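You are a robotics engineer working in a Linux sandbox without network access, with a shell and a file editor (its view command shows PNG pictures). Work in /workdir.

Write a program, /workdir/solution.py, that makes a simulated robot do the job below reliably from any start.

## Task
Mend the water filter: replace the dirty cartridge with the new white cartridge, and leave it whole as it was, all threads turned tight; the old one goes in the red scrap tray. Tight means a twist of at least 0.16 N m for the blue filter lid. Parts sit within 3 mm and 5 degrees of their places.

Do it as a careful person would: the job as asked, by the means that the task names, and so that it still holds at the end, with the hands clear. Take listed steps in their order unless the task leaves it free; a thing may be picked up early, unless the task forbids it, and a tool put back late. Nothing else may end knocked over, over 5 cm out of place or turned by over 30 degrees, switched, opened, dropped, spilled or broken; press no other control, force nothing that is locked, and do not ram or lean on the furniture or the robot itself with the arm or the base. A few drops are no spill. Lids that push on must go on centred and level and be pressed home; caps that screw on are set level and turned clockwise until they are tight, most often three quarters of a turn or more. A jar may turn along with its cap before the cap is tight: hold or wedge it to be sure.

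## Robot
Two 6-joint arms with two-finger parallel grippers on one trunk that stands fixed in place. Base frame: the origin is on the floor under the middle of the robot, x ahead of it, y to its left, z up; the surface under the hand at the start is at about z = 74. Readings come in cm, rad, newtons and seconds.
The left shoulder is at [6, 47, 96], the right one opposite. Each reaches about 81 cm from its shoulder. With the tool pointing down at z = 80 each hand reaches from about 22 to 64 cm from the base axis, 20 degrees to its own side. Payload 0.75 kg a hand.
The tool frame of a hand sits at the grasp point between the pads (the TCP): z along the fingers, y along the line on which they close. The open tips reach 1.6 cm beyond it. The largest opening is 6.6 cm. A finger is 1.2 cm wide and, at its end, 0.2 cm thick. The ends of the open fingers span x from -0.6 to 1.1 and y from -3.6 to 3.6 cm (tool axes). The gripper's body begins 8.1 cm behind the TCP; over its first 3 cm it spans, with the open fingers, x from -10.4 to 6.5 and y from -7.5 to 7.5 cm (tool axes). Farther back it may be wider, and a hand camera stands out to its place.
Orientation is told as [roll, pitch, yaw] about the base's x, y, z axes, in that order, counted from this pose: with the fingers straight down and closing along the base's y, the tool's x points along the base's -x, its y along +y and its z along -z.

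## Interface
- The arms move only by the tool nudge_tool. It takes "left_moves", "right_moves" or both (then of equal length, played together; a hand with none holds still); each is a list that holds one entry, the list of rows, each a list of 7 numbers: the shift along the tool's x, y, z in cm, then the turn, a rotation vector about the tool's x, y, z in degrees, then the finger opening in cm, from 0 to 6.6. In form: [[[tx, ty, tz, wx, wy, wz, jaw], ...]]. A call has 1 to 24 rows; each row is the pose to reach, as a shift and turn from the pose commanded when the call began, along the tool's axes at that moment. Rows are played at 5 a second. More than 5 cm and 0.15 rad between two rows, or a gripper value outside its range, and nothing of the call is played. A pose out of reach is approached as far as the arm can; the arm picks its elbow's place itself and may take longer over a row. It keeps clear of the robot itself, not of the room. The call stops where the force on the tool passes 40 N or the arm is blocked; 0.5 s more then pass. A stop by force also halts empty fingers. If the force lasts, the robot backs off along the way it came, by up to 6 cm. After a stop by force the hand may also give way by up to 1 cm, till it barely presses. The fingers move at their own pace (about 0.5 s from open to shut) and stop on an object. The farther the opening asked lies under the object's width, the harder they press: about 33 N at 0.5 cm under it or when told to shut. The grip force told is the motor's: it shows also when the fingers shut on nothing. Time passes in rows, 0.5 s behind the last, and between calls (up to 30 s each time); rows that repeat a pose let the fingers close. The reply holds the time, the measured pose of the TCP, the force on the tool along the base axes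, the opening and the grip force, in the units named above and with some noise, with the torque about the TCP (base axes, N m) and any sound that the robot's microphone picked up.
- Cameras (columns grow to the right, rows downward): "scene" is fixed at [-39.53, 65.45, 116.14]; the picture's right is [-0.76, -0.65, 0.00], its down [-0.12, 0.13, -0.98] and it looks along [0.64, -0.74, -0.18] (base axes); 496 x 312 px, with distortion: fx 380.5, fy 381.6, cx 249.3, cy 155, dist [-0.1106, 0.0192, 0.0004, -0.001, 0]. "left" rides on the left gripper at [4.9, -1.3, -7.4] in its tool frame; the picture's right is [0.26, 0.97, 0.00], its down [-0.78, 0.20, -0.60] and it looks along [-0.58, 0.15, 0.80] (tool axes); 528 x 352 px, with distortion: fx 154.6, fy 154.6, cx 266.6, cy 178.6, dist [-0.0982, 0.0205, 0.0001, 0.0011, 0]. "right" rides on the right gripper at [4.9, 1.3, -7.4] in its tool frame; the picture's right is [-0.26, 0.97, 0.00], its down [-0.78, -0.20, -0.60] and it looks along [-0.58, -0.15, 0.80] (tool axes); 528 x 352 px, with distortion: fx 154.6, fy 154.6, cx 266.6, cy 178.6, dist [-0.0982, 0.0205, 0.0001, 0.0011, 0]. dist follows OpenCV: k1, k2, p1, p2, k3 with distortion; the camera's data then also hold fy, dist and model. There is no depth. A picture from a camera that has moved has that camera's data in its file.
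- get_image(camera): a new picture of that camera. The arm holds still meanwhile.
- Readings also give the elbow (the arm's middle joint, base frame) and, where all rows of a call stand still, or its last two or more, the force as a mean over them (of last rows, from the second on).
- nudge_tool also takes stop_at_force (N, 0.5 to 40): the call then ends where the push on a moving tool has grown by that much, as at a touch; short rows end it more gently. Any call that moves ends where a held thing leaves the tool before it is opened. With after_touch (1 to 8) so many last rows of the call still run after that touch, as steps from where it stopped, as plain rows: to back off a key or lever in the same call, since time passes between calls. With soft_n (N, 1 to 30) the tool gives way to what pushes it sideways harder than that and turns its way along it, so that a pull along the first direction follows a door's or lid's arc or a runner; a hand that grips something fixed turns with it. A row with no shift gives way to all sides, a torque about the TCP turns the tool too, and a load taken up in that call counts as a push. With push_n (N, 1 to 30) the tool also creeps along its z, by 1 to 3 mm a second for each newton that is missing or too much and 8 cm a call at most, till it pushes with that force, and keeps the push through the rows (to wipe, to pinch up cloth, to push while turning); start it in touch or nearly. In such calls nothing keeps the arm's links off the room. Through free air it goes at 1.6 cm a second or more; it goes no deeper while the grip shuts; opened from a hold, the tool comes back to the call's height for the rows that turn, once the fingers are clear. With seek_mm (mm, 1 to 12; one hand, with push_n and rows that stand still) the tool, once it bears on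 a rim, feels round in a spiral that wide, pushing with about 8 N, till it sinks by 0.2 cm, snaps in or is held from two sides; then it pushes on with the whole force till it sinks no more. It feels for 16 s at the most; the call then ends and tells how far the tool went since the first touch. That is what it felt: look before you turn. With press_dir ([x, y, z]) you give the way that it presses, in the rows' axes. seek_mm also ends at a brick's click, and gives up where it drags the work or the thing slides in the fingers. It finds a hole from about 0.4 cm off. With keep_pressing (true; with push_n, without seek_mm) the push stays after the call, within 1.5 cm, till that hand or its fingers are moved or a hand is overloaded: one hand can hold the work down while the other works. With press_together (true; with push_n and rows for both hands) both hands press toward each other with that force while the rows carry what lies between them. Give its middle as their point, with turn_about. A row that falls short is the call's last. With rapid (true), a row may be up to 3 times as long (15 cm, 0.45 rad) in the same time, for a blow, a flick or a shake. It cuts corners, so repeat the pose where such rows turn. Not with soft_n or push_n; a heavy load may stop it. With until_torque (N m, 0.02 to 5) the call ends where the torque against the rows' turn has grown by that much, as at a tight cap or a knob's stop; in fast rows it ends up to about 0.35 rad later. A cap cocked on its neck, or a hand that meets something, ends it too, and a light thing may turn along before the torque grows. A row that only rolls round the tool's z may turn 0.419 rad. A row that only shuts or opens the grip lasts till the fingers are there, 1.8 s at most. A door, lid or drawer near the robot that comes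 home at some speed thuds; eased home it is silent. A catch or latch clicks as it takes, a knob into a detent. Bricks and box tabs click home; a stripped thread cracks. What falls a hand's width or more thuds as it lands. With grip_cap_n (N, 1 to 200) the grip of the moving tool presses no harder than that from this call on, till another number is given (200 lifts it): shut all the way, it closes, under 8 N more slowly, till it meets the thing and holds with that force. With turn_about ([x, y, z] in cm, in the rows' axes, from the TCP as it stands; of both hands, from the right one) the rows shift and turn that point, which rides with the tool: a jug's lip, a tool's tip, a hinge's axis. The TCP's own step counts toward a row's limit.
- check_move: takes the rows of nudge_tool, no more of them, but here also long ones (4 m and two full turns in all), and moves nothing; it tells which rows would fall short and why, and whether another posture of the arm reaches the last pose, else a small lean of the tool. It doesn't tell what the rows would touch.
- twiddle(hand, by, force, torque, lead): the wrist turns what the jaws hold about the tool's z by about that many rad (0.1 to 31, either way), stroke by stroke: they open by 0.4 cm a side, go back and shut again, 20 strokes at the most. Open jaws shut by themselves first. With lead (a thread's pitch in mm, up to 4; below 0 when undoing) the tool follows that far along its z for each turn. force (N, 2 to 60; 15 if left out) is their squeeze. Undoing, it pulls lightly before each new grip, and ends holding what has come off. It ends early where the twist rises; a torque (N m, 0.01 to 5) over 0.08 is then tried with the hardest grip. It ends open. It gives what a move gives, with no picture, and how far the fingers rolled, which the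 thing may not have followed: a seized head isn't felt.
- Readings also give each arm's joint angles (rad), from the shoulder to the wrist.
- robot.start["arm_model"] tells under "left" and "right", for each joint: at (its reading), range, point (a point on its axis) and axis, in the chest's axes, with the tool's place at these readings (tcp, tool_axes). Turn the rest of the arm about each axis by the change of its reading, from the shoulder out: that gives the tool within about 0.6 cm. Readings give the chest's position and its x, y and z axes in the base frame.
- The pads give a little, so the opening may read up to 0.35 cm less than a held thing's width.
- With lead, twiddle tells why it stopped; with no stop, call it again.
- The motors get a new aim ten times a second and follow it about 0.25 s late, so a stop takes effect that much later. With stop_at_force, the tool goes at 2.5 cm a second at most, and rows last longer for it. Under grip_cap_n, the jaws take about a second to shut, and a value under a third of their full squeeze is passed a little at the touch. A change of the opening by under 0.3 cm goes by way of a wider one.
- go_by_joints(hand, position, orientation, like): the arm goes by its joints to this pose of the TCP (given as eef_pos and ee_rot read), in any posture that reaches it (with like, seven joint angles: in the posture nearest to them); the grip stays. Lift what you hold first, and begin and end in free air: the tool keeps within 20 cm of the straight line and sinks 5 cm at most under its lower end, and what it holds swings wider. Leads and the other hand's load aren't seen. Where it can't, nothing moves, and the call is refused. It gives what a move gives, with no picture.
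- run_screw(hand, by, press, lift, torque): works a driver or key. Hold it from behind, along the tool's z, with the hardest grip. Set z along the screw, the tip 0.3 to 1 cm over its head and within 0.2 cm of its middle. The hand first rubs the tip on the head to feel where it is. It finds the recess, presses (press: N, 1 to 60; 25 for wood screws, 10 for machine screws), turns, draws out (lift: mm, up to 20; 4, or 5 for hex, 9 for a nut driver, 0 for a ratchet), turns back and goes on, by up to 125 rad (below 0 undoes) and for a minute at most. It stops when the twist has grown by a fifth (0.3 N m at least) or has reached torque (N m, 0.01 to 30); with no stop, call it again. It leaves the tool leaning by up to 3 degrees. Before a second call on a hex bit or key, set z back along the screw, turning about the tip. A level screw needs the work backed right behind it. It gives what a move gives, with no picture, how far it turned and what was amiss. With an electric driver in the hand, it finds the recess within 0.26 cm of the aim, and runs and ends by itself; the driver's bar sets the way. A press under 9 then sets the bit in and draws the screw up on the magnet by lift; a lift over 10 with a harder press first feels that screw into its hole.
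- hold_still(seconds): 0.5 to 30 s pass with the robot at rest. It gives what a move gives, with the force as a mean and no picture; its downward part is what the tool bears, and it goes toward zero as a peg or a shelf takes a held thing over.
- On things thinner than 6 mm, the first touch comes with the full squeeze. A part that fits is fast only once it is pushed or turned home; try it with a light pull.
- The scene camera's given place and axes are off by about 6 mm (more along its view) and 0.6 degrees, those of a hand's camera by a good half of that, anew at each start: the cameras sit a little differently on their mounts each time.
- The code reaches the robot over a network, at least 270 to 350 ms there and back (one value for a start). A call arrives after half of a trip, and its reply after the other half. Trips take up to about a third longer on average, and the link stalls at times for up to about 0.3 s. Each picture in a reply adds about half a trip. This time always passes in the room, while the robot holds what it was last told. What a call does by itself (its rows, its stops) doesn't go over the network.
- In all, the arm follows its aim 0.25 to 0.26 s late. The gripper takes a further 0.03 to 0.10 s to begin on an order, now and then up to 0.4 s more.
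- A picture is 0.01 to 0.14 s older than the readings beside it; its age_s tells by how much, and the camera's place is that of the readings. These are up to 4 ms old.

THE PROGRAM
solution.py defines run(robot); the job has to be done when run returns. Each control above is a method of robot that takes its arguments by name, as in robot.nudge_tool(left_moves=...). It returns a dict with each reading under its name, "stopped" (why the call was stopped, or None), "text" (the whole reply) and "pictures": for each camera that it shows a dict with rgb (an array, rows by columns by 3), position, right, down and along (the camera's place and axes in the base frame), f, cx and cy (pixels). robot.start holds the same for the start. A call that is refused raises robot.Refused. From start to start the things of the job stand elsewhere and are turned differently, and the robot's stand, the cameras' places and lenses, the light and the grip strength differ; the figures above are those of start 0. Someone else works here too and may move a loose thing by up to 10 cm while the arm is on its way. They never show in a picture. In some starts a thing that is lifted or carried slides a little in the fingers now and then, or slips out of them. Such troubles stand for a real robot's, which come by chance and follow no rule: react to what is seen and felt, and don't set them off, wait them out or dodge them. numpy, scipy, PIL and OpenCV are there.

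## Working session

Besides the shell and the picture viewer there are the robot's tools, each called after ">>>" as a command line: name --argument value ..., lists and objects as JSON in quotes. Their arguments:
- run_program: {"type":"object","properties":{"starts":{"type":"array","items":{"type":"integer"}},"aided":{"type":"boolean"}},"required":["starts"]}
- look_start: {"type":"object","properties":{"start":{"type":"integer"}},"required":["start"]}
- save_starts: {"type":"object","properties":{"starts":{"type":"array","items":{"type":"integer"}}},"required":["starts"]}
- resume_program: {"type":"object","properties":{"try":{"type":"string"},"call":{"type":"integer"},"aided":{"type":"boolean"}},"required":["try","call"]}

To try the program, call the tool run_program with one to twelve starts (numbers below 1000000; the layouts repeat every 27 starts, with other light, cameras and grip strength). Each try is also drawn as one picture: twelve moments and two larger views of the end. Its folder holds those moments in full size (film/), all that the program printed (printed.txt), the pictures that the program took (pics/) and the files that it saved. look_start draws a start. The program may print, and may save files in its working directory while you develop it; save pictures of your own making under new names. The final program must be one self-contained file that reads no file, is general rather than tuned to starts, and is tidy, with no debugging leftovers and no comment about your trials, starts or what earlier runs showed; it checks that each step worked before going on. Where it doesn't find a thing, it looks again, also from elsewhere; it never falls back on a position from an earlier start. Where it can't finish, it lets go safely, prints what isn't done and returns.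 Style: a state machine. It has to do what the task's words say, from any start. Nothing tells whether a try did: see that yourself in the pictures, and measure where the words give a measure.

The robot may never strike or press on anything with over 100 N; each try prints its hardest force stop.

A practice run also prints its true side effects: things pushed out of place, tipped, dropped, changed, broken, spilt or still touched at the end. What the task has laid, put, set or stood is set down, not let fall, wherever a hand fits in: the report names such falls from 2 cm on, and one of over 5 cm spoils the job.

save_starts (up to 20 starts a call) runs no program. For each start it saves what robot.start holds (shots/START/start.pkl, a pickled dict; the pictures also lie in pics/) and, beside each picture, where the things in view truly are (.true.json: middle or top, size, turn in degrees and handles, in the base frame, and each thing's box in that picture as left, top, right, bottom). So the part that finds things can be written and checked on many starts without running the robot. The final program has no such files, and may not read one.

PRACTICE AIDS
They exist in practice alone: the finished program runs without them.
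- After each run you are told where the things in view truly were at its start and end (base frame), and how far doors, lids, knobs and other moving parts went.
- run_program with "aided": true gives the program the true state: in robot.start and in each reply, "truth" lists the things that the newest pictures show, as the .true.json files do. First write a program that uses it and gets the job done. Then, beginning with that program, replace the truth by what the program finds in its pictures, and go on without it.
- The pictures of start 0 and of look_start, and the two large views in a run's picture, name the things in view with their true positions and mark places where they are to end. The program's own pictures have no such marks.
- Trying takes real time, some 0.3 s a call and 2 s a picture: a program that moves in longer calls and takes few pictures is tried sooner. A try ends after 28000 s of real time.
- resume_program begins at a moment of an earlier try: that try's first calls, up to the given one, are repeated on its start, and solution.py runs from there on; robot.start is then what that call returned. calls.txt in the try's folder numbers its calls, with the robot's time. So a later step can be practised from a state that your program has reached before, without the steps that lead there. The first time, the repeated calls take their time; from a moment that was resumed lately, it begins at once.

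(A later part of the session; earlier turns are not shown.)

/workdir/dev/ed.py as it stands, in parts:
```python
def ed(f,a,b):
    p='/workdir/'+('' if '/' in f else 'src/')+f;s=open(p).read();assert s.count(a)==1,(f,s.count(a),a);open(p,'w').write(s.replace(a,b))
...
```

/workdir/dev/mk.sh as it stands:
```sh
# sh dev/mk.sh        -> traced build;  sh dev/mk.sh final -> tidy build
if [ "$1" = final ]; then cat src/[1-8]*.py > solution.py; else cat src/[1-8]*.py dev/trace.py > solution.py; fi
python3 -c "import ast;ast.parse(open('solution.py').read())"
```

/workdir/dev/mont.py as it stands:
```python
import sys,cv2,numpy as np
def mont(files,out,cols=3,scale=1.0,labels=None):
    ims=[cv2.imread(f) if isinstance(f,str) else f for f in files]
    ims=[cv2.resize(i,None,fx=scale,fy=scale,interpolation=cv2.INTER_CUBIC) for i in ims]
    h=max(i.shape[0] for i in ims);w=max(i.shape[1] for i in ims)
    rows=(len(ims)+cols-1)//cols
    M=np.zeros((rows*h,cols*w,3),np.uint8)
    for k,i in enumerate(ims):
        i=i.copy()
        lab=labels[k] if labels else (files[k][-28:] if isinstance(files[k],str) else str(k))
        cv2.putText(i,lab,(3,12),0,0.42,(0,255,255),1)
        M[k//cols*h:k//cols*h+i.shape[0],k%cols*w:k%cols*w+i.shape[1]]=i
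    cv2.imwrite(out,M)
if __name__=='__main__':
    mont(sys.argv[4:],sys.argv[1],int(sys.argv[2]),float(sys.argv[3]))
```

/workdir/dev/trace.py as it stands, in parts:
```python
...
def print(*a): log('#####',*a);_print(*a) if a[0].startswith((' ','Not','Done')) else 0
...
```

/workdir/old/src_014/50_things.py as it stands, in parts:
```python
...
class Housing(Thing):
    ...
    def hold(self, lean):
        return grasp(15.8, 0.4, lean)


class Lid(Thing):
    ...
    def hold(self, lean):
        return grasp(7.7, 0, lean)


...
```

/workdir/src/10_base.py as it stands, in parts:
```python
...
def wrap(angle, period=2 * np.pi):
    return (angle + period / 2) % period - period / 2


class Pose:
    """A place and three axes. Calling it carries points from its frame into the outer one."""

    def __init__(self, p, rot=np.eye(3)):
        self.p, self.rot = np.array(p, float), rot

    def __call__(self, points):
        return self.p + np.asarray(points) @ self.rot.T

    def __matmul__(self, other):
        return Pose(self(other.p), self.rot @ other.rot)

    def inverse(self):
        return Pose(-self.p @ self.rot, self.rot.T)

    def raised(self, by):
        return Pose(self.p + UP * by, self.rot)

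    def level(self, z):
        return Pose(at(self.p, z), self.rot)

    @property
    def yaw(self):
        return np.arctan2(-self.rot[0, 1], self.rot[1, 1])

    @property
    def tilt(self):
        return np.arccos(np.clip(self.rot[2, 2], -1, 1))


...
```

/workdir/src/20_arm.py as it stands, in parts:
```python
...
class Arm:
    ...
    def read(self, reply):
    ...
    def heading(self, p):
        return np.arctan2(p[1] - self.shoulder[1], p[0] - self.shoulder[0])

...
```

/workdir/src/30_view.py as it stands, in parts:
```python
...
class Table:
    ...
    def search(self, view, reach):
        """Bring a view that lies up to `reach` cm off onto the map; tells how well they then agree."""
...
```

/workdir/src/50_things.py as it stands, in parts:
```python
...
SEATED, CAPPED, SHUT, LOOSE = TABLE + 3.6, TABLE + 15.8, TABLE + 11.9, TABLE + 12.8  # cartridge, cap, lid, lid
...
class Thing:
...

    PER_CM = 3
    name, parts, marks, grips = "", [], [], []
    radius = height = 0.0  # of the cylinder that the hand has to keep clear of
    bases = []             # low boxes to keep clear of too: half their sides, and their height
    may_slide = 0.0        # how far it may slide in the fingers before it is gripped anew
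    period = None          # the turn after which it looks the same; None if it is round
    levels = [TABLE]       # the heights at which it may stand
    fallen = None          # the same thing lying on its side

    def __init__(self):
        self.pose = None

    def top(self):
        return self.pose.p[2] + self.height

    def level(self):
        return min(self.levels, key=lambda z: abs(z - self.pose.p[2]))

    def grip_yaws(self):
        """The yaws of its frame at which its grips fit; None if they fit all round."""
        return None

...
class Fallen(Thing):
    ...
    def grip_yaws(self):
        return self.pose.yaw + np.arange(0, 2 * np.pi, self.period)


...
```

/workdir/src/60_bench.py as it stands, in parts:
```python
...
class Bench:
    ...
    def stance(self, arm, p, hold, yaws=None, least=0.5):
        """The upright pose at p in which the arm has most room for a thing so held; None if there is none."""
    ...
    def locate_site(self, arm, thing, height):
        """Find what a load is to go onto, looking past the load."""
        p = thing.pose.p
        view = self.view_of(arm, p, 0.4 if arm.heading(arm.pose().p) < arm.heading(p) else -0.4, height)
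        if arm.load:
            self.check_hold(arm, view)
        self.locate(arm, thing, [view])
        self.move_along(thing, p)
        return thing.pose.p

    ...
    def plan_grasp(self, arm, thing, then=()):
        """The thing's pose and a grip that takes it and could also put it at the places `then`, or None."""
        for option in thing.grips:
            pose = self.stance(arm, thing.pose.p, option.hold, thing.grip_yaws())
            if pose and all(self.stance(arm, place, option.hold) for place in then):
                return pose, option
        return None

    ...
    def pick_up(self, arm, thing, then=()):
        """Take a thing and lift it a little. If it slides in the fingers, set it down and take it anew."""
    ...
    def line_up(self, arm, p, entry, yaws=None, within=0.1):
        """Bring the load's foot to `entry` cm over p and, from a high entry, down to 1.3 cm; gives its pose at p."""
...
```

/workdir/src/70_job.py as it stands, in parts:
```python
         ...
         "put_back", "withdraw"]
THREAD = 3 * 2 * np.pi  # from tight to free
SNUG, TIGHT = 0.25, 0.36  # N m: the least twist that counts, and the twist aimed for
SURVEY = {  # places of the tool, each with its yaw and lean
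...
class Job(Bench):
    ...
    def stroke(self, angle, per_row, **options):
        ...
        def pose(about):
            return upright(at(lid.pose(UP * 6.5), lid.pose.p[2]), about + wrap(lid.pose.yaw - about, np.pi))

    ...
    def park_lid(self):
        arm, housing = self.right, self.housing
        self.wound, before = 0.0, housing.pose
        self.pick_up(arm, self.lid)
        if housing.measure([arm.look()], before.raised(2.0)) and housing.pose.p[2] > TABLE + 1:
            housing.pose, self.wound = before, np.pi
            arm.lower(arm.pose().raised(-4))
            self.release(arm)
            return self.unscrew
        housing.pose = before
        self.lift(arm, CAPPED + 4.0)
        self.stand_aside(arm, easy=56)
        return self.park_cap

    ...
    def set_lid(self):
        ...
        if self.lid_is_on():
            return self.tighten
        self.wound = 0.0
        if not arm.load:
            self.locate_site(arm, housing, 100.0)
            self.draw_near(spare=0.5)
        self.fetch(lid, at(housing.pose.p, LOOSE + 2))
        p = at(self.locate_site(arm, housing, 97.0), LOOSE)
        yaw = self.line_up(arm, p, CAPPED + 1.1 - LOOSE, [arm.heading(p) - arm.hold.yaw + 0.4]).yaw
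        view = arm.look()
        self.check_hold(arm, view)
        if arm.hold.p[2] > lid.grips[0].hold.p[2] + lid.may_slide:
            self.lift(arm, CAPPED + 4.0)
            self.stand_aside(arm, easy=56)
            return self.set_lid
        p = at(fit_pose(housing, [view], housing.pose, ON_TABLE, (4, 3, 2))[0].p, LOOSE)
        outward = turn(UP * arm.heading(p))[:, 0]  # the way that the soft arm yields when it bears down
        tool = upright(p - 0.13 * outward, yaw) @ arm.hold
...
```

View /tmp/ends035.png

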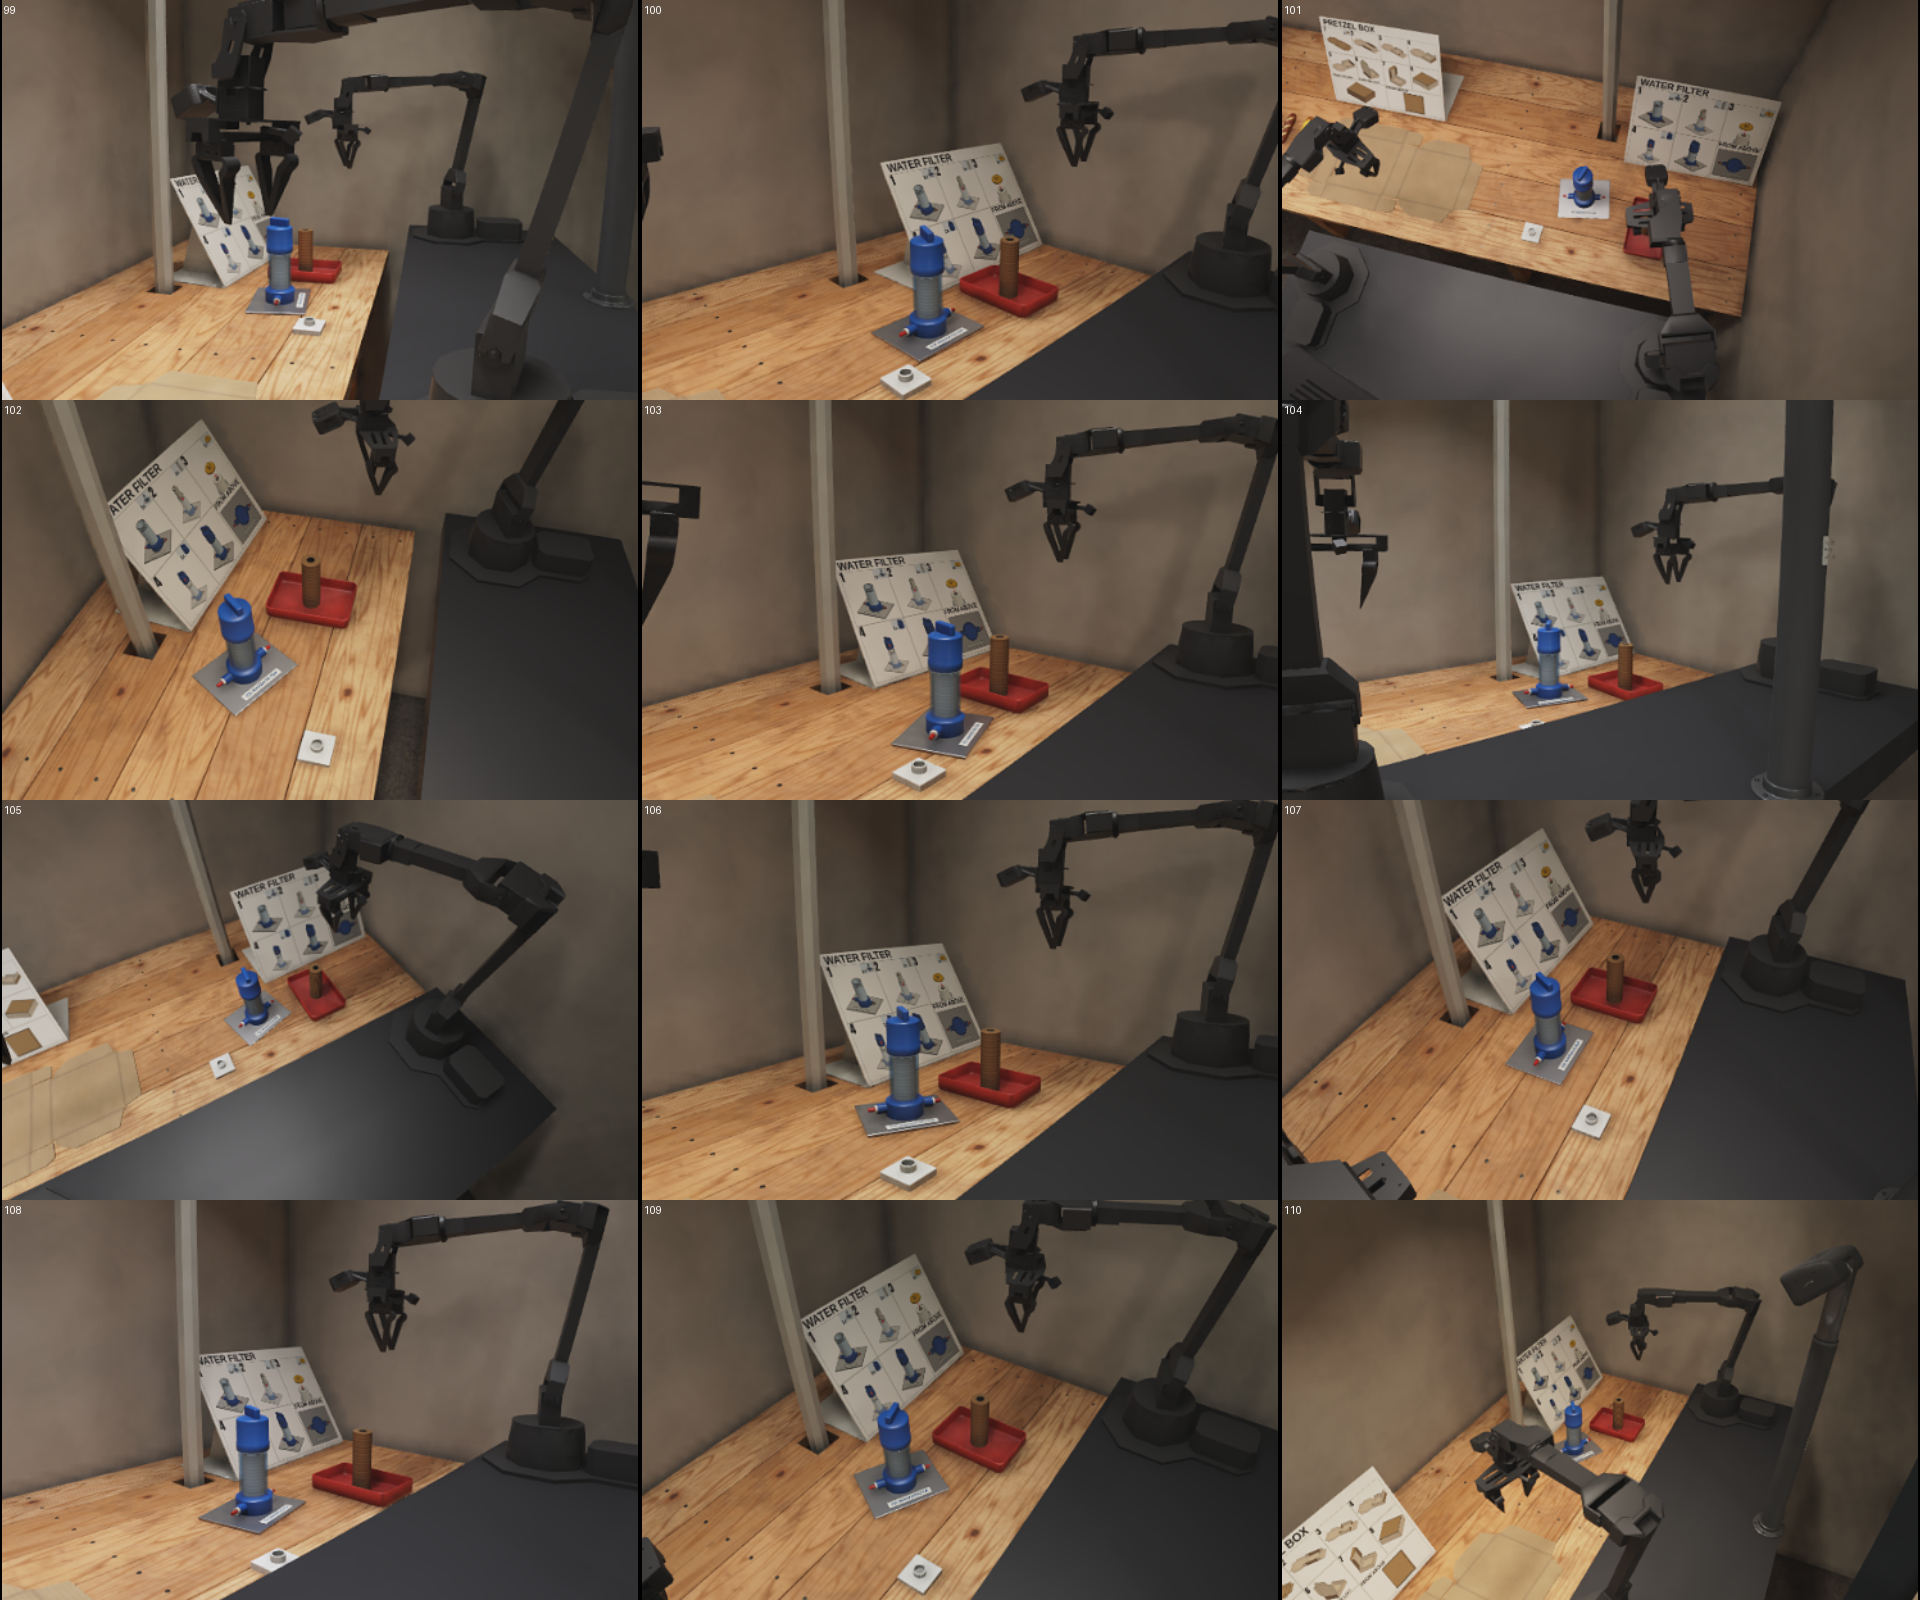

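```bash
cd /workdir; cat dev/trace.py; sed -n 1,40p dev/off.py; cat dev/ed.py; cat dev/tw.py; ls runs | awk -F_ '{print $1}' | uniq -c | tail -15 | tr '\n' ' '
```

```text
# ---- dev tracing
import pickle,traceback,time
LOG=[];OUT=[];TRUTH={};SNAP={}
np.set_printoptions(precision=2,suppress=True,linewidth=200)
NAMES={'housing':'water filter housing','lid':'blue filter lid','centring cap':'yellow centring cap','new cartridge':'white cartridge','old cartridge':'dirty cartridge','cap holder':'cap holder','scrap tray':'red scrap tray'}
NAMES.update({'fallen '+k:v for k,v in NAMES.items()})
def log(*a): OUT.append(f'[{len(LOG)-1}] '+' '.join(map(str,a)))
_print=print
def print(*a): log('#####',*a);_print(*a) if a[0].startswith((' ','Not','Done')) else 0
class Rec:
    def __init__(s,robot):
        s.r=robot; s.start=robot.start; s.Refused=robot.Refused; LOG.append(('start',{},robot.start,None)); s.note(robot.start)
    def note(s,o):
        for t in o.get('truth',[]): TRUTH[t['name']]=t
    def __getattr__(s,n):
        def f(**k):
            o=getattr(s.r,n)(**k); J=JOB[0]
            LOG.append((n,k,o,{a.side:(a.errors,a.load and a.load.name,a.hold and (a.hold.p,a.hold.rot)) for a in J.arms})); s.note(o); SNAP[len(LOG)-1]=({t.name:t.pose and (t.pose.p,t.pose.rot) for t in J.things},J.wound,J.drawn.copy(),{a.side:(a.lag,a.jaw,a.width) for a in J.arms})
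            ex=[l for l in o.get('text','').split('\n') if not l.startswith(('left_','right_','chest','clock','head','stops so')) and 'joints allow' not in l]
            if ex and n!='get_image': log('TEXT',ex)
            return o
        return f
def vs(thing,pose):
    t=TRUTH.get(NAMES[thing.name]);s='%s %s y%.0f t%.1f'%(thing.name,pose.p,pose.yaw/DEG,pose.tilt/DEG)
    if t: s+=' | err %s y%s t%s'%(pose(UP*(.3 if thing.name=='centring cap' else thing.height/2))-t['centre'],t['yaw'],t['tilt'])
    return s
def st(A):
    P=A.pose();return '%s %s y%.0f l%.1f Fz%.0f Tz%.2f j%.2f'%(A.side[0],P.p,P.yaw/DEG,180-P.tilt/DEG,A.push,A.twist,A.opening)
def tru(thing):
    t=TRUTH.get(NAMES[thing.name]);return '%s%s y%s t%s'%(thing.name[:3],t['centre'],t['yaw'],t['tilt']) if t else ''
def hook(cls,name,after):
    f=getattr(cls,name)
    def g(*a,**k):
        n=len(LOG);r=f(*a,**k);log(name,after(r,len(LOG)-n,*a));return r
    g.__name__=name;setattr(cls,name,g)
SH=[0];_fit=fit_pose
def fit_pose(*a,**k):
    r=_fit(*a,**k);SH.append(round(float(r[1]),2));return r
def shares():
    s=SH[1:];del SH[1:];return s[-6:]
hook(Thing,'find',lambda r,n,t,*a:(vs(t,t.pose) if r else t.name+' NOT FOUND')+' %s'%shares()[1::2])
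hook(Thing,'measure',lambda r,n,t,*a:(vs(t,t.pose) if r else t.name+' NOT THERE')+' %s'%shares())
hook(Bench,'check_hold',lambda r,n,b,A,*a:vs(A.load,A.pose()@A.hold.inverse())+' hold %s l%.1f %s'%(A.hold.p,180-A.hold.tilt/DEG,shares()))
hook(Bench,'seize',lambda r,n,b,A,t,*a:'n%d '%n+st(A)+' hold %s '%A.hold.p+tru(t))
hook(Arm,'lower',lambda r,n,A,*a:'n%d gap %.2f '%(n,r)+st(A)+' '+(tru(A.load) if A.load else ''))
hook(Arm,'roll',lambda r,n,A,*a:'%.0f '%(a[0]/DEG)+st(A)+' '+tru(JOB[0].lid)+' '+tru(JOB[0].housing))
hook(Bench,'release',lambda r,n,b,A,*a:'n%d '%n+st(A))
JOB=[];_init=Job.__init__
def init(s,r): JOB.append(s);_init(s,r)
Job.__init__=init
_run=run
def run(robot):
    try: _run(Rec(robot))
    except Exception: log(traceback.format_exc());_print(traceback.format_exc()[-600:])
    finally:
        log('END',*[tru(t) for t in JOB[0].things])
        pickle.dump(LOG,open('log.pkl','wb'));pickle.dump((SNAP,JOB[0].room),open('snap.pkl','wb'));open('dev.txt','w').write('\n'.join(OUT)+'\n')
"offline helpers"
import glob,pickle,sys,time,types
sys.path.insert(0,'/workdir/dev')
from mont import mont
for _f in sorted(glob.glob('/workdir/src/[1-8]*.py')): exec(compile(open(_f).read(),_f,'exec'))
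np.set_printoptions(precision=2,suppress=True,linewidth=200)
NAMES={'housing':'water filter housing','lid':'blue filter lid','centring cap':'yellow centring cap','new cartridge':'white cartridge','old cartridge':'dirty cartridge','cap holder':'cap holder','scrap tray':'red scrap tray'}
def load(run):
    "log, a Job (arms at the end), views by call number"
    L=pickle.load(open(f'/workdir/runs/{run}/log.pkl','rb'));rob=types.SimpleNamespace(start=L[0][2])
    J=Job(rob);arms={a.side:a for a in J.arms};V={};T={t.name:t for t in J.things};truth={}
    for i,(n,k,o,s) in enumerate(L):
        for side,(e,l,h) in (s or {}).items():
            a=arms[side];a.errors=e;a.load=l and T[l];a.hold=h and Pose(*h)
        if 'clock' in o:
            for a in arms.values(): a.read(o)
        truth={**truth,**{t['name']:t for t in o.get('truth',[])}}
        for c,p in o['pictures'].items():
            v=View(p,arms.get(c));v.truth=truth;v.i=i;V[i if i else c]=v
    return L,J,V
def draw(v,parts,size=70,scale=4,centre=None):
    c=np.rint(v.project(np.vstack([p[0] for p in parts]).mean(0) if centre is None else centre)).astype(int)
    M=np.float32([[scale,0,-(c[0]-size)*scale],[0,scale,-(c[1]-size)*scale]])
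    im=cv2.warpAffine(v.rgb[...,::-1].astype(np.uint8),M,(2*size*scale,)*2,flags=cv2.INTER_CUBIC)
    for p in parts:
        for u in outline(v,p[0],3.)[1]: cv2.circle(im,tuple(np.rint(np.clip((u-c+size)*scale,-9999,9999)).astype(int).tolist()),1,(0,255,0),-1)
    if v.arm:
        m=cv2.warpAffine(free_pixels(v),M,(2*size*scale,)*2);im[abs(m-.5)<.15]=(0,0,255)
    return im
def show(v,thing,pose=None,px=360):
    pose=pose or thing.pose;parts=[(pose(p.points),) for p in thing.parts if p.contrast is not None] or [(pose(rings((5,1.5))),)]
    uv=v.project(np.vstack([p[0] for p in parts]));size=int(np.clip(np.ptp(uv,axis=0).max()*.7+8,20,150))
    return cv2.resize(draw(v,parts,size,max(1,int(round(px/2/size)))),(px,px),interpolation=cv2.INTER_AREA)
def calls(run,a,b,names=(),side='right'):
    L,J,V=load(run);A=getattr(J,side)
    for i in range(len(L)):
        n,k,o,s=L[i]
        if s:A.errors=s[side][0]
        if 'clock' in o:A.read(o)
        if a<=i<=b:
def ed(f,a,b):
    p='/workdir/'+('' if '/' in f else 'src/')+f;s=open(p).read();assert s.count(a)==1,(f,s.count(a),a);open(p,'w').write(s.replace(a,b))
def between(f,a,z,b):
    p='/workdir/'+('' if '/' in f else 'src/')+f;s=open(p).read();assert s.count(a)==1,(f,s.count(a),a);i=s.index(a);j=s.index(z,i+1) if z else len(s);open(p,'w').write(s[:i]+b+s[j:])
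import re,sys
for d in sys.argv[1:]:
    L=open(d+'/dev.txt').read().split('##### tighten')[-1].split('\n')
    out=[]
    for l in L:
        m=re.search(r'roll (-?\d+) .*Tz(\S+) j\S+ lid\[.*?\] y(\S+) t\S+ hou\[.*?\] y(\S+)',l)
        if m: out.append('%s:%.0f/%s'%(m[1],(float(m[3])-float(m[4]))%360,m[2]))
    e=re.search(r'END hou\[.*?\] y(\S+) t\S+ lid\[.*?\] y(\S+)',L[-2])
    print(d[-7:],' '.join(out[-8:]),'END',e and (float(e[2])-float(e[1]))%360)
      1 021      12 022       5 023       4 024       8 025      12 026       6 027       1 028      12 029       1 030       1 031       2 032       1 033       6 034      12 035 
```

```bash
cd /workdir && python3 dev/tw.py runs/022_* runs/025_* 2>&1 | cut -c1-200; d=$(ls -d runs/022_*|head -1); sed -n '/##### set_lid/,/##### tighten/p' $d/dev.txt | cut -c1-190; grep -E "lid|housing" $d/dev.txt | head -8 | cut -c1-170
```

```text
start55 180:45/0.06 180:226/0.03 180:59/-0.33 5:58/0.33 3:55/0.30 3:52/0.34 3:51/0.61 -2:52/0.17 END 52.0
start56 180:16/0.06 180:190/0.08 180:65/-0.34 5:64/0.33 3:61/0.35 3:58/0.34 3:58/0.60 -2:58/0.19 END 58.0
start57 180:211/0.04 180:31/0.06 180:208/0.08 180:38/-0.32 5:36/0.31 3:33/0.31 3:33/0.58 -2:33/0.17 END 33.0
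start58 180:120/0.04 180:298/0.07 180:116/0.04 180:295/0.07 180:113/0.03 180:307/-0.06 5:307/0.70 -2:307/0.29 END 307.0
start59 180:330/0.02 180:150/0.03 180:333/0.05 180:154/0.06 180:343/-0.28 5:342/0.35 3:339/0.37 -2:339/-0.12 END 339.0
start60 180:204/0.04 180:25/0.03 180:207/0.05 180:28/0.05 180:210/0.05 180:49/-0.29 5:48/0.38 -2:48/-0.11 END 48.0
start61 180:63/0.08 180:242/0.03 180:63/0.06 180:247/0.06 180:66/0.06 180:338/-0.33 5:338/0.49 -2:338/0.08 END 338.0
start62 180:201/0.13 180:22/-0.03 180:201/0.09 180:57/-0.27 5:55/0.34 3:53/0.34 3:51/0.53 -2:51/0.13 END 51.0
start63 180:202/0.07 180:21/0.04 180:198/0.04 180:33/-0.25 5:31/0.32 3:28/0.35 3:26/0.37 -2:26/-0.05 END 26.0
start64 180:213/0.05 180:32/0.05 180:211/0.12 180:63/-0.35 5:62/0.33 3:59/0.34 3:58/0.53 -2:58/0.19 END 58.0
start65 180:210/0.02 180:30/0.04 180:208/0.05 180:50/-0.35 5:49/0.35 3:46/0.34 3:45/0.54 -2:45/0.11 END 45.0
start66 180:29/0.09 180:207/0.02 180:25/0.07 180:205/0.06 180:64/-0.33 5:62/0.35 3:62/0.57 -2:62/0.15 END 62.0
start67 180:236/0.08 180:59/0.05 180:243/0.05 180:93/-0.32 5:91/0.36 3:89/0.34 3:87/0.53 -2:87/0.02 END 87.0
start68 180:46/0.05 180:226/0.05 180:79/-0.26 5:78/0.31 3:75/0.31 3:72/0.35 3:71/0.56 -2:71/0.22 END 71.0
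start69 180:204/0.08 180:23/0.06 180:203/0.08 180:66/-0.32 5:66/0.34 3:63/0.36 3:61/0.39 -2:61/0.08 END 61.0
start70 180:28/0.04 180:206/0.06 180:26/0.05 180:205/0.09 180:64/-0.36 5:63/0.34 3:63/0.54 -2:63/0.18 END 63.0
start71 180:35/0.05 180:215/0.06 180:76/-0.34 5:75/0.27 3:72/0.33 3:69/0.34 3:68/0.46 -2:68/0.13 END 68.0
start72 180:26/0.03 180:204/0.02 180:22/0.06 180:200/0.00 180:66/-0.36 5:65/0.30 3:65/0.48 -2:65/0.09 END 65.0
start73 180:35/0.04 180:215/0.03 180:35/0.03 180:215/0.03 180:72/-0.33 5:70/0.31 3:69/0.47 -2:69/-0.02 END 69.0
start74 180:25/0.07 180:205/0.02 180:26/0.05 180:204/0.02 180:66/-0.37 5:65/0.33 3:62/0.38 -2:62/-0.12 END 62.0
[247] ##### set_lid
[250] find housing [ 45.91 -12.4   74.  ] y62 t0.0 | err [-0.29  0.8  -0.  ] y-119.0 t0 [0.99]
[253] find lid [33.33 -7.71 74.  ] y150 t0.0 | err [-0.47  0.59 -0.  ] y-33.0 t0 [0.19, 0.22, 0.19]
[257] lower n3 gap -0.49 r [33.1  -8.01 77.09] y75 l14.1 Fz3 Tz0.02 j6.60 
[261] seize n8 r [33.38 -7.88 76.87] y75 l14.4 Fz0 Tz-0.05 j5.78 hold [-0.15  0.14  2.76] lid[33.9, -8.3, 77.9] y-33.0 t0
[263] check_hold lid [33.22 -7.87 76.24] y150 t1.6 | err [-0.55  0.63 -0.06] y-33.0 t0 hold [-0.19  0.1   2.78] l15.7 [0.48, 0.21, 0.23, 0.2, 0.39, 0.64]
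[266] check_hold lid [41.74 -5.06 94.89] y116 t0.1 | err [-0.56  0.73 -0.11] y-67.0 t2 hold [-0.19  0.06  2.78] l16.2 [0.35, 0.37, 0.19, 0.31, 0.7, 0.68]
[266] find housing [ 46.02 -12.36  74.  ] y63 t0.0 | err [-0.18  0.84 -0.  ] y-119.0 t0 [0.97]
[269] check_hold lid [ 46.37 -12.35  93.4 ] y139 t1.4 | err [-0.4  0.9  0. ] y-44.0 t3 hold [-0.19  0.09  2.79] l15.6 [0.51, 0.18, 0.19, 0.26, 0.44, 0.7]
[273] lower n3 gap -0.06 r [ 46.09 -12.58  92.03] y64 l15.7 Fz2 Tz0.02 j5.78 lid[46.4, -13.2, 93.1] y-44.0 t1
[274] lower n1 gap -0.26 r [ 46.16 -12.69  90.63] y64 l15.4 Fz3 Tz0.02 j5.78 lid[46.5, -13.3, 91.7] y-44.0 t1
[275] check_hold lid [ 45.96 -12.6   87.85] y139 t1.5 | err [-0.47  0.78 -0.05] y-44.0 t1 hold [-0.21  0.01  2.79] l16.9 [0.55, 0.2, 0.22, 0.27, 0.38, 0.61]
[285] lower n5 gap 0.32 r [ 46.14 -12.34  89.81] y64 l17.4 Fz9 Tz0.03 j5.78 lid[46.5, -12.9, 90.9] y-43.0 t2
[292] release n4 r [ 45.79 -12.42  97.42] y29 l16.5 Fz1 Tz0.00 j6.60
[293] measure lid [ 46.33 -12.22  86.74] y104 t1.7 | err [-0.16  0.8  -0.17] y-77.0 t3 [0.91, 0.67, 0.69]
[293] ##### tighten
[29] find housing [ 45.91 -12.45  74.  ] y62 t0.0 | err [-0.29  0.75 -0.  ] y-119.0 t0 [0.99]
[29] find lid [ 45.82 -12.42  85.9 ] y60 t0.0 | err [-0.38  0.78 -0.  ] y-119.0 t0 [0.51, 0.51, 0.51]
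[32] find housing [ 45.84 -12.44  74.  ] y62 t0.0 | err [-0.36  0.76 -0.  ] y-119.0 t0 [1.01]
[36] find lid [ 45.78 -12.44  85.9 ] y63 t0.0 | err [-0.42  0.76 -0.  ] y-119.0 t0 [0.47, 0.45, 0.44]
[39] measure lid [ 45.91 -12.59  85.43] y-117 t0.3 | err [-0.31  0.61 -0.47] y-119.0 t0 [0.81, 0.83]
[42] seize n3 r [ 45.85 -12.56  93.25] y-116 l0.4 Fz14 Tz-0.07 j1.09 hold [0.   0.04 7.82] lid[46.2, -13.2, 89.7] y-119.0 t0
[43] roll -321 r [ 45.8  -12.52  93.51] y-156 l0.6 Fz6 Tz-0.07 j1.09 lid[46.2, -13.2, 90.0] y-157.0 t0 hou[46.2, -13.2, 80.5] y-119.0 t0
[48] measure lid [ 45.97 -12.33  85.78] y25 t0.4 | err [-0.22  0.85 -0.42] y-156.0 t0 [0.73, 0.72]
```

```bash
cd /workdir && cat > dev/bar.py <<'E'
import re,sys
w=lambda a,p=360:(a+p/2)%p-p/2
for d in sys.argv[1:]:
    s=open(d+'/dev.txt').read()
    first=s.split('##### park_lid')[0]
    hs=[(float(a),float(b)) for a,b in re.findall(r'find housing \[.*?\] y(\S+) t\S+ \| err \[.*?\] y(\S+)',first)]
    ls=[(float(a),float(b)) for a,b in re.findall(r'(?:find|measure) lid \[.*?\] y(\S+) t\S+ \| err \[.*?\] y(\S+)',first)]
    part=s.split('##### set_lid')[-1].split('##### tighten')[0]
    he,ht=map(float,re.findall(r'find housing \[.*?\] y(\S+) t\S+ \| err \[.*?\] y(\S+)',part)[-1])
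    le,lt=map(float,re.findall(r'check_hold lid \[.*?\] y(\S+) t\S+ \| err \[.*?\] y(\S+)',part)[-1])
    low=re.findall(r'lower n\d+ gap (\S+) r \[.*?\] y(\S+) .*lid\[.*?\] y(\S+)',part)[-1]
    e=re.search(r'END hou\[.*?\] y(\S+) t\S+ lid\[.*?\] y(\S+)',s)
    tw=re.findall(r'twist of (\S+)',s)
    end=w(float(e[2])-float(e[1]));st=w(float(low[2])-ht)
    print(d[-8:],'first errs h',[round(w(a-b,180)) for a,b in hs[:2]],'l',[round(w(a-b,180)) for a,b in ls[:3]],'| set errs h%.0f l%.0f gap %s tool %s set %.0f end %.0f diff %.0f'%(w(he-ht,180),w(le-lt,180),low[0],low[1],st,end,w(end-st)),tw)
E
python3 dev/bar.py runs/022_* runs/025_* runs/024_*
```

```text
_start55 first errs h [1, 1] l [-1, 2, 2] | set errs h2 l3 gap 0.32 tool 64 set 76 end 52 diff -24 []
_start56 first errs h [0, 0] l [-2, 3, 1] | set errs h0 l8 gap 0.09 tool 63 set 59 end 58 diff -1 []
_start57 first errs h [-1, -1] l [-1, -1, -1] | set errs h-1 l-6 gap 0.27 tool 70 set 67 end 33 diff -34 []
_start58 first errs h [0, 1] l [2, 0, 1] | set errs h0 l0 gap 0.25 tool 55 set -33 end -53 diff -20 []
_start59 first errs h [0, 0] l [-2, 0, 0] | set errs h0 l-1 gap 0.10 tool 57 set -22 end -21 diff 1 []
_start60 first errs h [0, 0] l [1, 0, 0] | set errs h0 l0 gap 0.22 tool 71 set 64 end 48 diff -16 []
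_start61 first errs h [0, 0] l [-1, -1, 0] | set errs h0 l0 gap 0.10 tool 62 set -22 end -22 diff 0 []
_start62 first errs h [0, 0] l [1, -2, 0] | set errs h0 l1 gap 0.33 tool 63 set 55 end 51 diff -4 []
_start63 first errs h [0, 0] l [0, 0, 0] | set errs h0 l1 gap 0.17 tool 65 set 60 end 26 diff -34 []
_start64 first errs h [-1, 0] l [0, 2, -1] | set errs h0 l0 gap 0.24 tool 60 set 68 end 58 diff -10 []
_start65 first errs h [0, 0] l [0, -3, -1] | set errs h0 l-1 gap 0.26 tool 68 set 69 end 45 diff -24 []
_start66 first errs h [0, 0] l [-1, 1, -1] | set errs h0 l-1 gap 0.10 tool 60 set 63 end 62 diff -1 []
_start67 first errs h [0, 0] l [-1, 0, 1] | set errs h0 l1 gap 0.18 tool 64 set 88 end 87 diff -1 []
_start68 first errs h [1, 0] l [0, 0, 1] | set errs h1 l0 gap 0.44 tool 61 set 85 end 71 diff -14 []
_start69 first errs h [0, 0] l [3, 0, -1] | set errs h0 l2 gap 0.19 tool 69 set 61 end 61 diff 0 []
_start70 first errs h [0, 0] l [0, 1, 1] | set errs h0 l2 gap 0.14 tool 70 set 64 end 63 diff -1 []
_start71 first errs h [0, 0] l [-1, -2, 0] | set errs h0 l0 gap 0.11 tool 62 set 69 end 68 diff -1 []
_start72 first errs h [0, 0] l [-1, -1, -1] | set errs h0 l2 gap 0.14 tool 66 set 66 end 65 diff -1 []
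_start73 first errs h [1, 1] l [-1, 0, 1] | set errs h0 l1 gap 0.24 tool 66 set 70 end 69 diff -1 []
_start74 first errs h [0, 0] l [0, -3, -1] | set errs h0 l0 gap 0.05 tool 58 set 62 end 62 diff 0 []
_start58 first errs h [0, 0] l [2, 1, 1] | set errs h0 l-4 gap 0.07 tool 60 set 68 end 67 diff -1 []
_start61 first errs h [0, 0] l [-3, 0, 0] | set errs h-1 l-5 gap 0.32 tool 63 set 47 end 37 diff -10 []
_start63 first errs h [0, 0] l [0, 0, -1] | set errs h0 l1 gap 0.19 tool 65 set -77 end -104 diff -27 []
_start66 first errs h [0, 0] l [-2, -1, -1] | set errs h0 l2 gap 0.14 tool 59 set -72 end -73 diff -1 []
```

```bash
cd /workdir && python3 - <<'E'
import sys; sys.path.insert(0,'dev')
from ed import *
ed('10_base.py','''class Pose:
''','''def half_turned(angle, about):
    """The angle, brought nearest to `about` by half turns."""
    return about + wrap(angle - about, np.pi)


class Pose:
''')
ed('50_things.py','''    fallen = None          # the same thing lying on its side
''','''    fallen = None          # the same thing lying on its side
    handy = None           # the yaw in its frame at which it is best taken; None if any will do
''')
ed('60_bench.py','''        for option in thing.grips:
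            pose = self.stance(arm, thing.pose.p, option.hold, thing.grip_yaws())
''','''        p = thing.pose.p
        handy = [] if thing.handy is None else [half_turned(thing.pose.yaw + thing.handy, arm.heading(p))]
        for option in thing.grips:
            pose = (self.stance(arm, p, option.hold, handy, least=1.8)
                    or self.stance(arm, p, option.hold, thing.grip_yaws()))
''')
ed('70_job.py','''about + wrap(lid.pose.yaw - about, np.pi))''','''half_turned(lid.pose.yaw, about))''')
ed('70_job.py','''THREAD = 3 * 2 * np.pi  # from tight to free
''','''THREAD = 3 * 2 * np.pi    # from tight to free: whole turns, so the lid ends facing as it was set on
WIND_UP = 0.4             # how far the hand is turned back when it sets the lid on
''')
ed('70_job.py','''        self.wound, before = 0.0, housing.pose
        self.pick_up(arm, self.lid)
''','''        self.wound, before = 0.0, housing.pose
        self.lid.handy = arm.heading(before.p) + WIND_UP - before.yaw
        self.pick_up(arm, self.lid)
''')
ed('70_job.py','''        yaw = self.line_up(arm, p, CAPPED + 1.1 - LOOSE, [arm.heading(p) - arm.hold.yaw + 0.4]).yaw
''','''        yaw = arm.heading(p) + WIND_UP - arm.hold.yaw
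        yaw = np.clip(half_turned(housing.pose.yaw, yaw), yaw - 0.45, yaw + 0.45)  # the bar along the pipes
        yaw = self.line_up(arm, p, CAPPED + 1.1 - LOOSE, [yaw]).yaw
''')
E
sh dev/mk.sh && awk 'length>120' src/*.py
```

```text
(no output)
```

>>> run_program --starts '[102,103,106,109]' --aided true

```text
start 102: the program ran to its end; ended at 734 s after 439 calls; force stops 0; side effects: none; picture: runs/036_start102/film.png
truly, at the start (base frame, cm): water filter housing middle [52.2, -11.5, 80.5], turned -118.0 degrees; white cartridge middle [45.5, 3.6, 80.1], turned 14.0 degrees; blue filter lid middle [52.2, -11.5, 89.7], turned -118.0 degrees; dirty cartridge middle [52.2, -11.5, 83.7], turned -118.0 degrees; scrap tray top [44.0, -32.0, 74.4], turned -90.0 degrees; cap holder middle [35.0, 2.0, 75.1], turned -90.0 degrees; brown pizza box lid flap middle [45.5, 26.2, 74.1], turned to 0.0 degrees (shut 90.0, open 0.0); red scrap tray middle [44.0, -32.0, 75.5], turned -90.0 degrees
truly, at the end (base frame, cm): water filter housing middle [51.9, -10.6, 80.5], turned -123.0 degrees; white cartridge middle [51.9, -10.7, 83.7], turned -5.0 degrees; blue filter lid middle [51.9, -10.6, 89.7], turned -138.0 degrees; dirty cartridge middle [44.1, -32.2, 80.5], turned -134.0 degrees; scrap tray top [44.0, -32.0, 74.4], turned -90.0 degrees; brown pizza box right lid wing middle [34.2, 37.7, 74.1], turned to 0.0 degrees (shut 90.0, open 0.0); red scrap tray middle [44.0, -32.0, 75.5], turned -90.0 degrees; brown pizza box lid middle [45.5, 38.1, 74.1], turned to 0.0 degrees (shut 90.0, open 0.0); brown pizza box back wall middle [45.5, 50.4, 74.1], turned to -0.0 degrees (shut 90.0, open 0.0); brown pizza box lid flap middle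 [45.5, 26.2, 74.1], turned to 0.0 degrees (shut 90.0, open 0.0); brown pizza box left lid wing middle [56.8, 37.7, 74.1], turned to 0.0 degrees (shut 90.0, open 0.0)
truly, parts that move: brown pizza box lid flap turns from 90 (shut) to 0 (open) degrees: 0 at the start, 0 to 0 on the way, 0 at the end; brown pizza box right lid wing turns from 90 (shut) to 0 (open) degrees: 0 at the start, 0 to 0 on the way, 0 at the end; brown pizza box lid turns from 90 (shut) to 0 (open) degrees: 0 at the start, 0 to 0 on the way, 0 at the end; brown pizza box left lid wing turns from 90 (shut) to 0 (open) degrees: 0 at the start, 0 to 0 on the way, 0 at the end; brown pizza box left back ear turns from 90 (shut) to 0 (open) degrees: 0 at the start, 0 to 0 on the way, 0 at the end; brown pizza box back wall turns from 90 (shut) to 0 (open) degrees: -0 at the start, -0 to -0 on the way, -0 at the end; brown pizza box right back ear turns from 90 (shut) to 0 (open) degrees: 0 at the start, 0 to 0 on the way, 0 at the end; brown pizza box right side turns from 90 (shut) to 0 (open) degrees: 0 at the start, 0 to 0 on the way, 0 at the end
  the new cartridge does not go home
  the lid bears a twist of 0.49 N m

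start 103: the program ran to its end; ended at 599 s after 349 calls; force stops 0; side effects: none; picture: runs/036_start103/film.png
truly, at the start (base frame, cm): water filter housing middle [41.5, -12.1, 80.5], turned -72.0 degrees; white cartridge middle [50.9, 7.2, 80.1], turned -27.0 degrees; blue filter lid middle [41.5, -12.1, 89.7], turned -72.0 degrees; dirty cartridge middle [41.5, -12.1, 83.7], turned -72.0 degrees; scrap tray top [44.0, -32.0, 74.4], turned -90.0 degrees; cap holder middle [35.0, 2.0, 75.1], turned -90.0 degrees; brown pizza box lid flap middle [45.5, 26.2, 74.1], turned to 0.0 degrees (shut 90.0, open 0.0); brown pizza box right lid wing middle [34.2, 37.7, 74.1], turned to 0.0 degrees (shut 90.0, open 0.0); brown pizza box lid middle [45.5, 38.1, 74.1], turned to 0.0 degrees (shut 90.0, open 0.0); red scrap tray middle [44.0, -32.0, 75.5], turned -90.0 degrees
truly, at the end (base frame, cm): water filter housing middle [41.5, -12.0, 80.5], turned -71.0 degrees; white cartridge middle [41.6, -12.0, 83.7], turned -31.0 degrees; blue filter lid middle [41.5, -12.0, 89.7], turned -71.0 degrees; dirty cartridge middle [44.0, -32.1, 80.5], turned -95.0 degrees; scrap tray top [44.0, -32.0, 74.4], turned -90.0 degrees; brown pizza box right lid wing middle [34.2, 37.7, 74.1], turned to 0.0 degrees (shut 90.0, open 0.0); red scrap tray middle [44.0, -32.0, 75.5], turned -90.0 degrees; brown pizza box lid middle [45.5, 38.1, 74.1], turned to 0.0 degrees (shut 90.0, open 0.0); brown pizza box right back ear middle [33.2, 50.4, 74.1], turned to 0.0 degrees (shut 90.0, open 0.0); brown pizza box back wall middle [45.5, 50.4, 74.1], turned to -0.0 degrees (shut 90.0, open 0.0); brown pizza box lid flap middle [45.5, 26.2, 74.1], turned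 to 0.0 degrees (shut 90.0, open 0.0); brown pizza box left lid wing middle [56.8, 37.7, 74.1], turned to 0.0 degrees (shut 90.0, open 0.0); brown pizza box middle [45.5, 63.2, 74.1], turned -180.0 degrees
truly, parts that move: brown pizza box lid flap turns from 90 (shut) to 0 (open) degrees: 0 at the start, 0 to 0 on the way, 0 at the end; brown pizza box right lid wing turns from 90 (shut) to 0 (open) degrees: 0 at the start, 0 to 0 on the way, 0 at the end; brown pizza box lid turns from 90 (shut) to 0 (open) degrees: 0 at the start, 0 to 0 on the way, 0 at the end; brown pizza box left lid wing turns from 90 (shut) to 0 (open) degrees: 0 at the start, 0 to 0 on the way, 0 at the end; brown pizza box back wall turns from 90 (shut) to 0 (open) degrees: -0 at the start, -0 to -0 on the way, -0 at the end; brown pizza box right back ear turns from 90 (shut) to 0 (open) degrees: 0 at the start, 0 to 0 on the way, 0 at the end; brown pizza box right side turns from 90 (shut) to 0 (open) degrees: 0 at the start, 0 to 0 on the way, 0 at the end; brown pizza box left back ear turns from 90 (shut) to 0 (open) degrees: 0 at the start, 0 to 0 on the way, 0 at the end
  the lid bears a twist of 0.50 N m

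start 106: the program ran to its end; ended at 799 s after 457 calls; force stops 0; side effects: none; picture: runs/036_start106/film.png
truly, at the start (base frame, cm): water filter housing middle [49.1, -13.1, 80.5], turned -121.0 degrees; white cartridge middle [55.9, 2.7, 80.1], turned 80.0 degrees; blue filter lid middle [49.1, -13.1, 89.7], turned -121.0 degrees; dirty cartridge middle [49.1, -13.1, 83.7], turned -121.0 degrees; scrap tray top [44.0, -32.0, 74.4], turned -90.0 degrees; cap holder middle [35.0, 2.0, 75.1], turned -90.0 degrees; red scrap tray middle [44.0, -32.0, 75.5], turned -90.0 degrees; brown pizza box lid flap middle [45.5, 26.2, 74.1], turned to 0.0 degrees (shut 90.0, open 0.0); leaflet middle [73.5, -39.0, 87.3], turned -91.0 degrees
truly, at the end (base frame, cm): water filter housing middle [49.2, -12.8, 80.5], turned -122.0 degrees; white cartridge middle [49.1, -12.8, 83.7], turned 86.0 degrees; blue filter lid middle [49.2, -12.8, 89.7], turned -124.0 degrees; dirty cartridge middle [43.6, -31.8, 80.5], turned -142.0 degrees; scrap tray top [44.0, -32.0, 74.4], turned -90.0 degrees; brown pizza box right lid wing middle [34.2, 37.7, 74.1], turned to 0.0 degrees (shut 90.0, open 0.0); red scrap tray middle [44.0, -32.0, 75.5], turned -90.0 degrees; brown pizza box lid middle [45.5, 38.0, 74.1], turned to 0.0 degrees (shut 90.0, open 0.0); brown pizza box lid flap middle [45.5, 26.2, 74.1], turned to 0.0 degrees (shut 90.0, open 0.0); brown pizza box back wall middle [45.5, 50.3, 74.1], turned to -0.0 degrees (shut 90.0, open 0.0); brown pizza box left lid wing middle [56.8, 37.7, 74.1], turned to 0.0 degrees (shut 90.0, open 0.0); brown pizza box middle [45.5, 63.2, 74.1], turned 180.0 degrees; leaflet middle [73.5, -39.0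, 87.3], turned -91.0 degrees
truly, parts that move: brown pizza box lid flap turns from 90 (shut) to 0 (open) degrees: 0 at the start, 0 to 0 on the way, 0 at the end; brown pizza box right lid wing turns from 90 (shut) to 0 (open) degrees: 0 at the start, 0 to 0 on the way, 0 at the end; brown pizza box lid turns from 90 (shut) to 0 (open) degrees: 0 at the start, 0 to 0 on the way, 0 at the end; brown pizza box left lid wing turns from 90 (shut) to 0 (open) degrees: 0 at the start, 0 to 0 on the way, 0 at the end; brown pizza box left back ear turns from 90 (shut) to 0 (open) degrees: 0 at the start, 0 to 0 on the way, 0 at the end; brown pizza box back wall turns from 90 (shut) to 0 (open) degrees: -0 at the start, -0 to -0 on the way, -0 at the end; brown pizza box right back ear turns from 90 (shut) to 0 (open) degrees: 0 at the start, 0 to 0 on the way, 0 at the end; brown pizza box right side turns from 90 (shut) to 0 (open) degrees: 0 at the start, 0 to 0 on the way, 0 at the end
  the new cartridge slipped out of the hand
  the lid bears a twist of 0.60 N m

start 109: the program ran to its end; ended at 597 s after 351 calls; force stops 0; side effects: none; picture: runs/036_start109/film.png
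truly, at the start (base frame, cm): water filter housing middle [46.2, -13.2, 80.5], turned -119.0 degrees; white cartridge middle [49.3, 3.9, 80.1], turned -66.0 degrees; blue filter lid middle [46.2, -13.2, 89.7], turned -119.0 degrees; dirty cartridge middle [46.2, -13.2, 83.7], turned -119.0 degrees; scrap tray top [39.0, -32.0, 74.4], turned -90.0 degrees; cap holder middle [30.0, 2.0, 75.1], turned -90.0 degrees; brown pizza box lid flap middle [40.5, 26.2, 74.1], turned to 0.0 degrees (shut 90.0, open 0.0); red scrap tray middle [39.0, -32.0, 75.5], turned -90.0 degrees; brown pizza box right lid wing middle [29.2, 37.7, 74.1], turned to 0.0 degrees (shut 90.0, open 0.0); brown pizza box lid middle [40.5, 38.0, 74.1], turned to 0.0 degrees (shut 90.0, open 0.0)
truly, at the end (base frame, cm): water filter housing middle [46.3, -13.1, 80.5], turned -119.0 degrees; white cartridge middle [46.3, -13.1, 83.7], turned -75.0 degrees; blue filter lid middle [46.3, -13.1, 89.7], turned -121.0 degrees; dirty cartridge middle [39.2, -32.0, 80.5], turned -135.0 degrees; scrap tray top [39.0, -32.0, 74.4], turned -90.0 degrees; red scrap tray middle [39.0, -32.0, 75.5], turned -90.0 degrees; brown pizza box right lid wing middle [29.2, 37.7, 74.1], turned to 0.0 degrees (shut 90.0, open 0.0); brown pizza box lid middle [40.5, 38.0, 74.1], turned to 0.0 degrees (shut 90.0, open 0.0); brown pizza box lid flap middle [40.5, 26.2, 74.1], turned to 0.0 degrees (shut 90.0, open 0.0); brown pizza box back wall middle [40.5, 50.3, 74.1], turned to -0.0 degrees (shut 90.0, open 0.0); brown pizza box left lid wing middle [51.8, 37.7, 74.1], turned to 0.0 degrees (shut 90.0, open 0.0); brown pizza box middle [40.5, 63.2, 74.1], turned 180.0 degrees; leaflet middle [70.2, -39.0, 87.3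], turned -88.0 degrees; brown pizza box left side middle [52.8, 63.2, 74.1], turned to 0.0 degrees (shut 90.0, open 0.0)
truly, parts that move: brown pizza box lid flap turns from 90 (shut) to 0 (open) degrees: 0 at the start, 0 to 0 on the way, 0 at the end; brown pizza box right lid wing turns from 90 (shut) to 0 (open) degrees: 0 at the start, 0 to 0 on the way, 0 at the end; brown pizza box lid turns from 90 (shut) to 0 (open) degrees: 0 at the start, 0 to 0 on the way, 0 at the end; brown pizza box left lid wing turns from 90 (shut) to 0 (open) degrees: 0 at the start, 0 to 0 on the way, 0 at the end; brown pizza box back wall turns from 90 (shut) to 0 (open) degrees: -0 at the start, -0 to -0 on the way, -0 at the end; brown pizza box left back ear turns from 90 (shut) to 0 (open) degrees: 0 at the start, 0 to 0 on the way, 0 at the end; brown pizza box right back ear turns from 90 (shut) to 0 (open) degrees: 0 at the start, 0 to 0 on the way, 0 at the end; brown pizza box right side turns from 90 (shut) to 0 (open) degrees: 0 at the start, 0 to 0 on the way, 0 at the end
  the lid bears a twist of 0.38 N m
```

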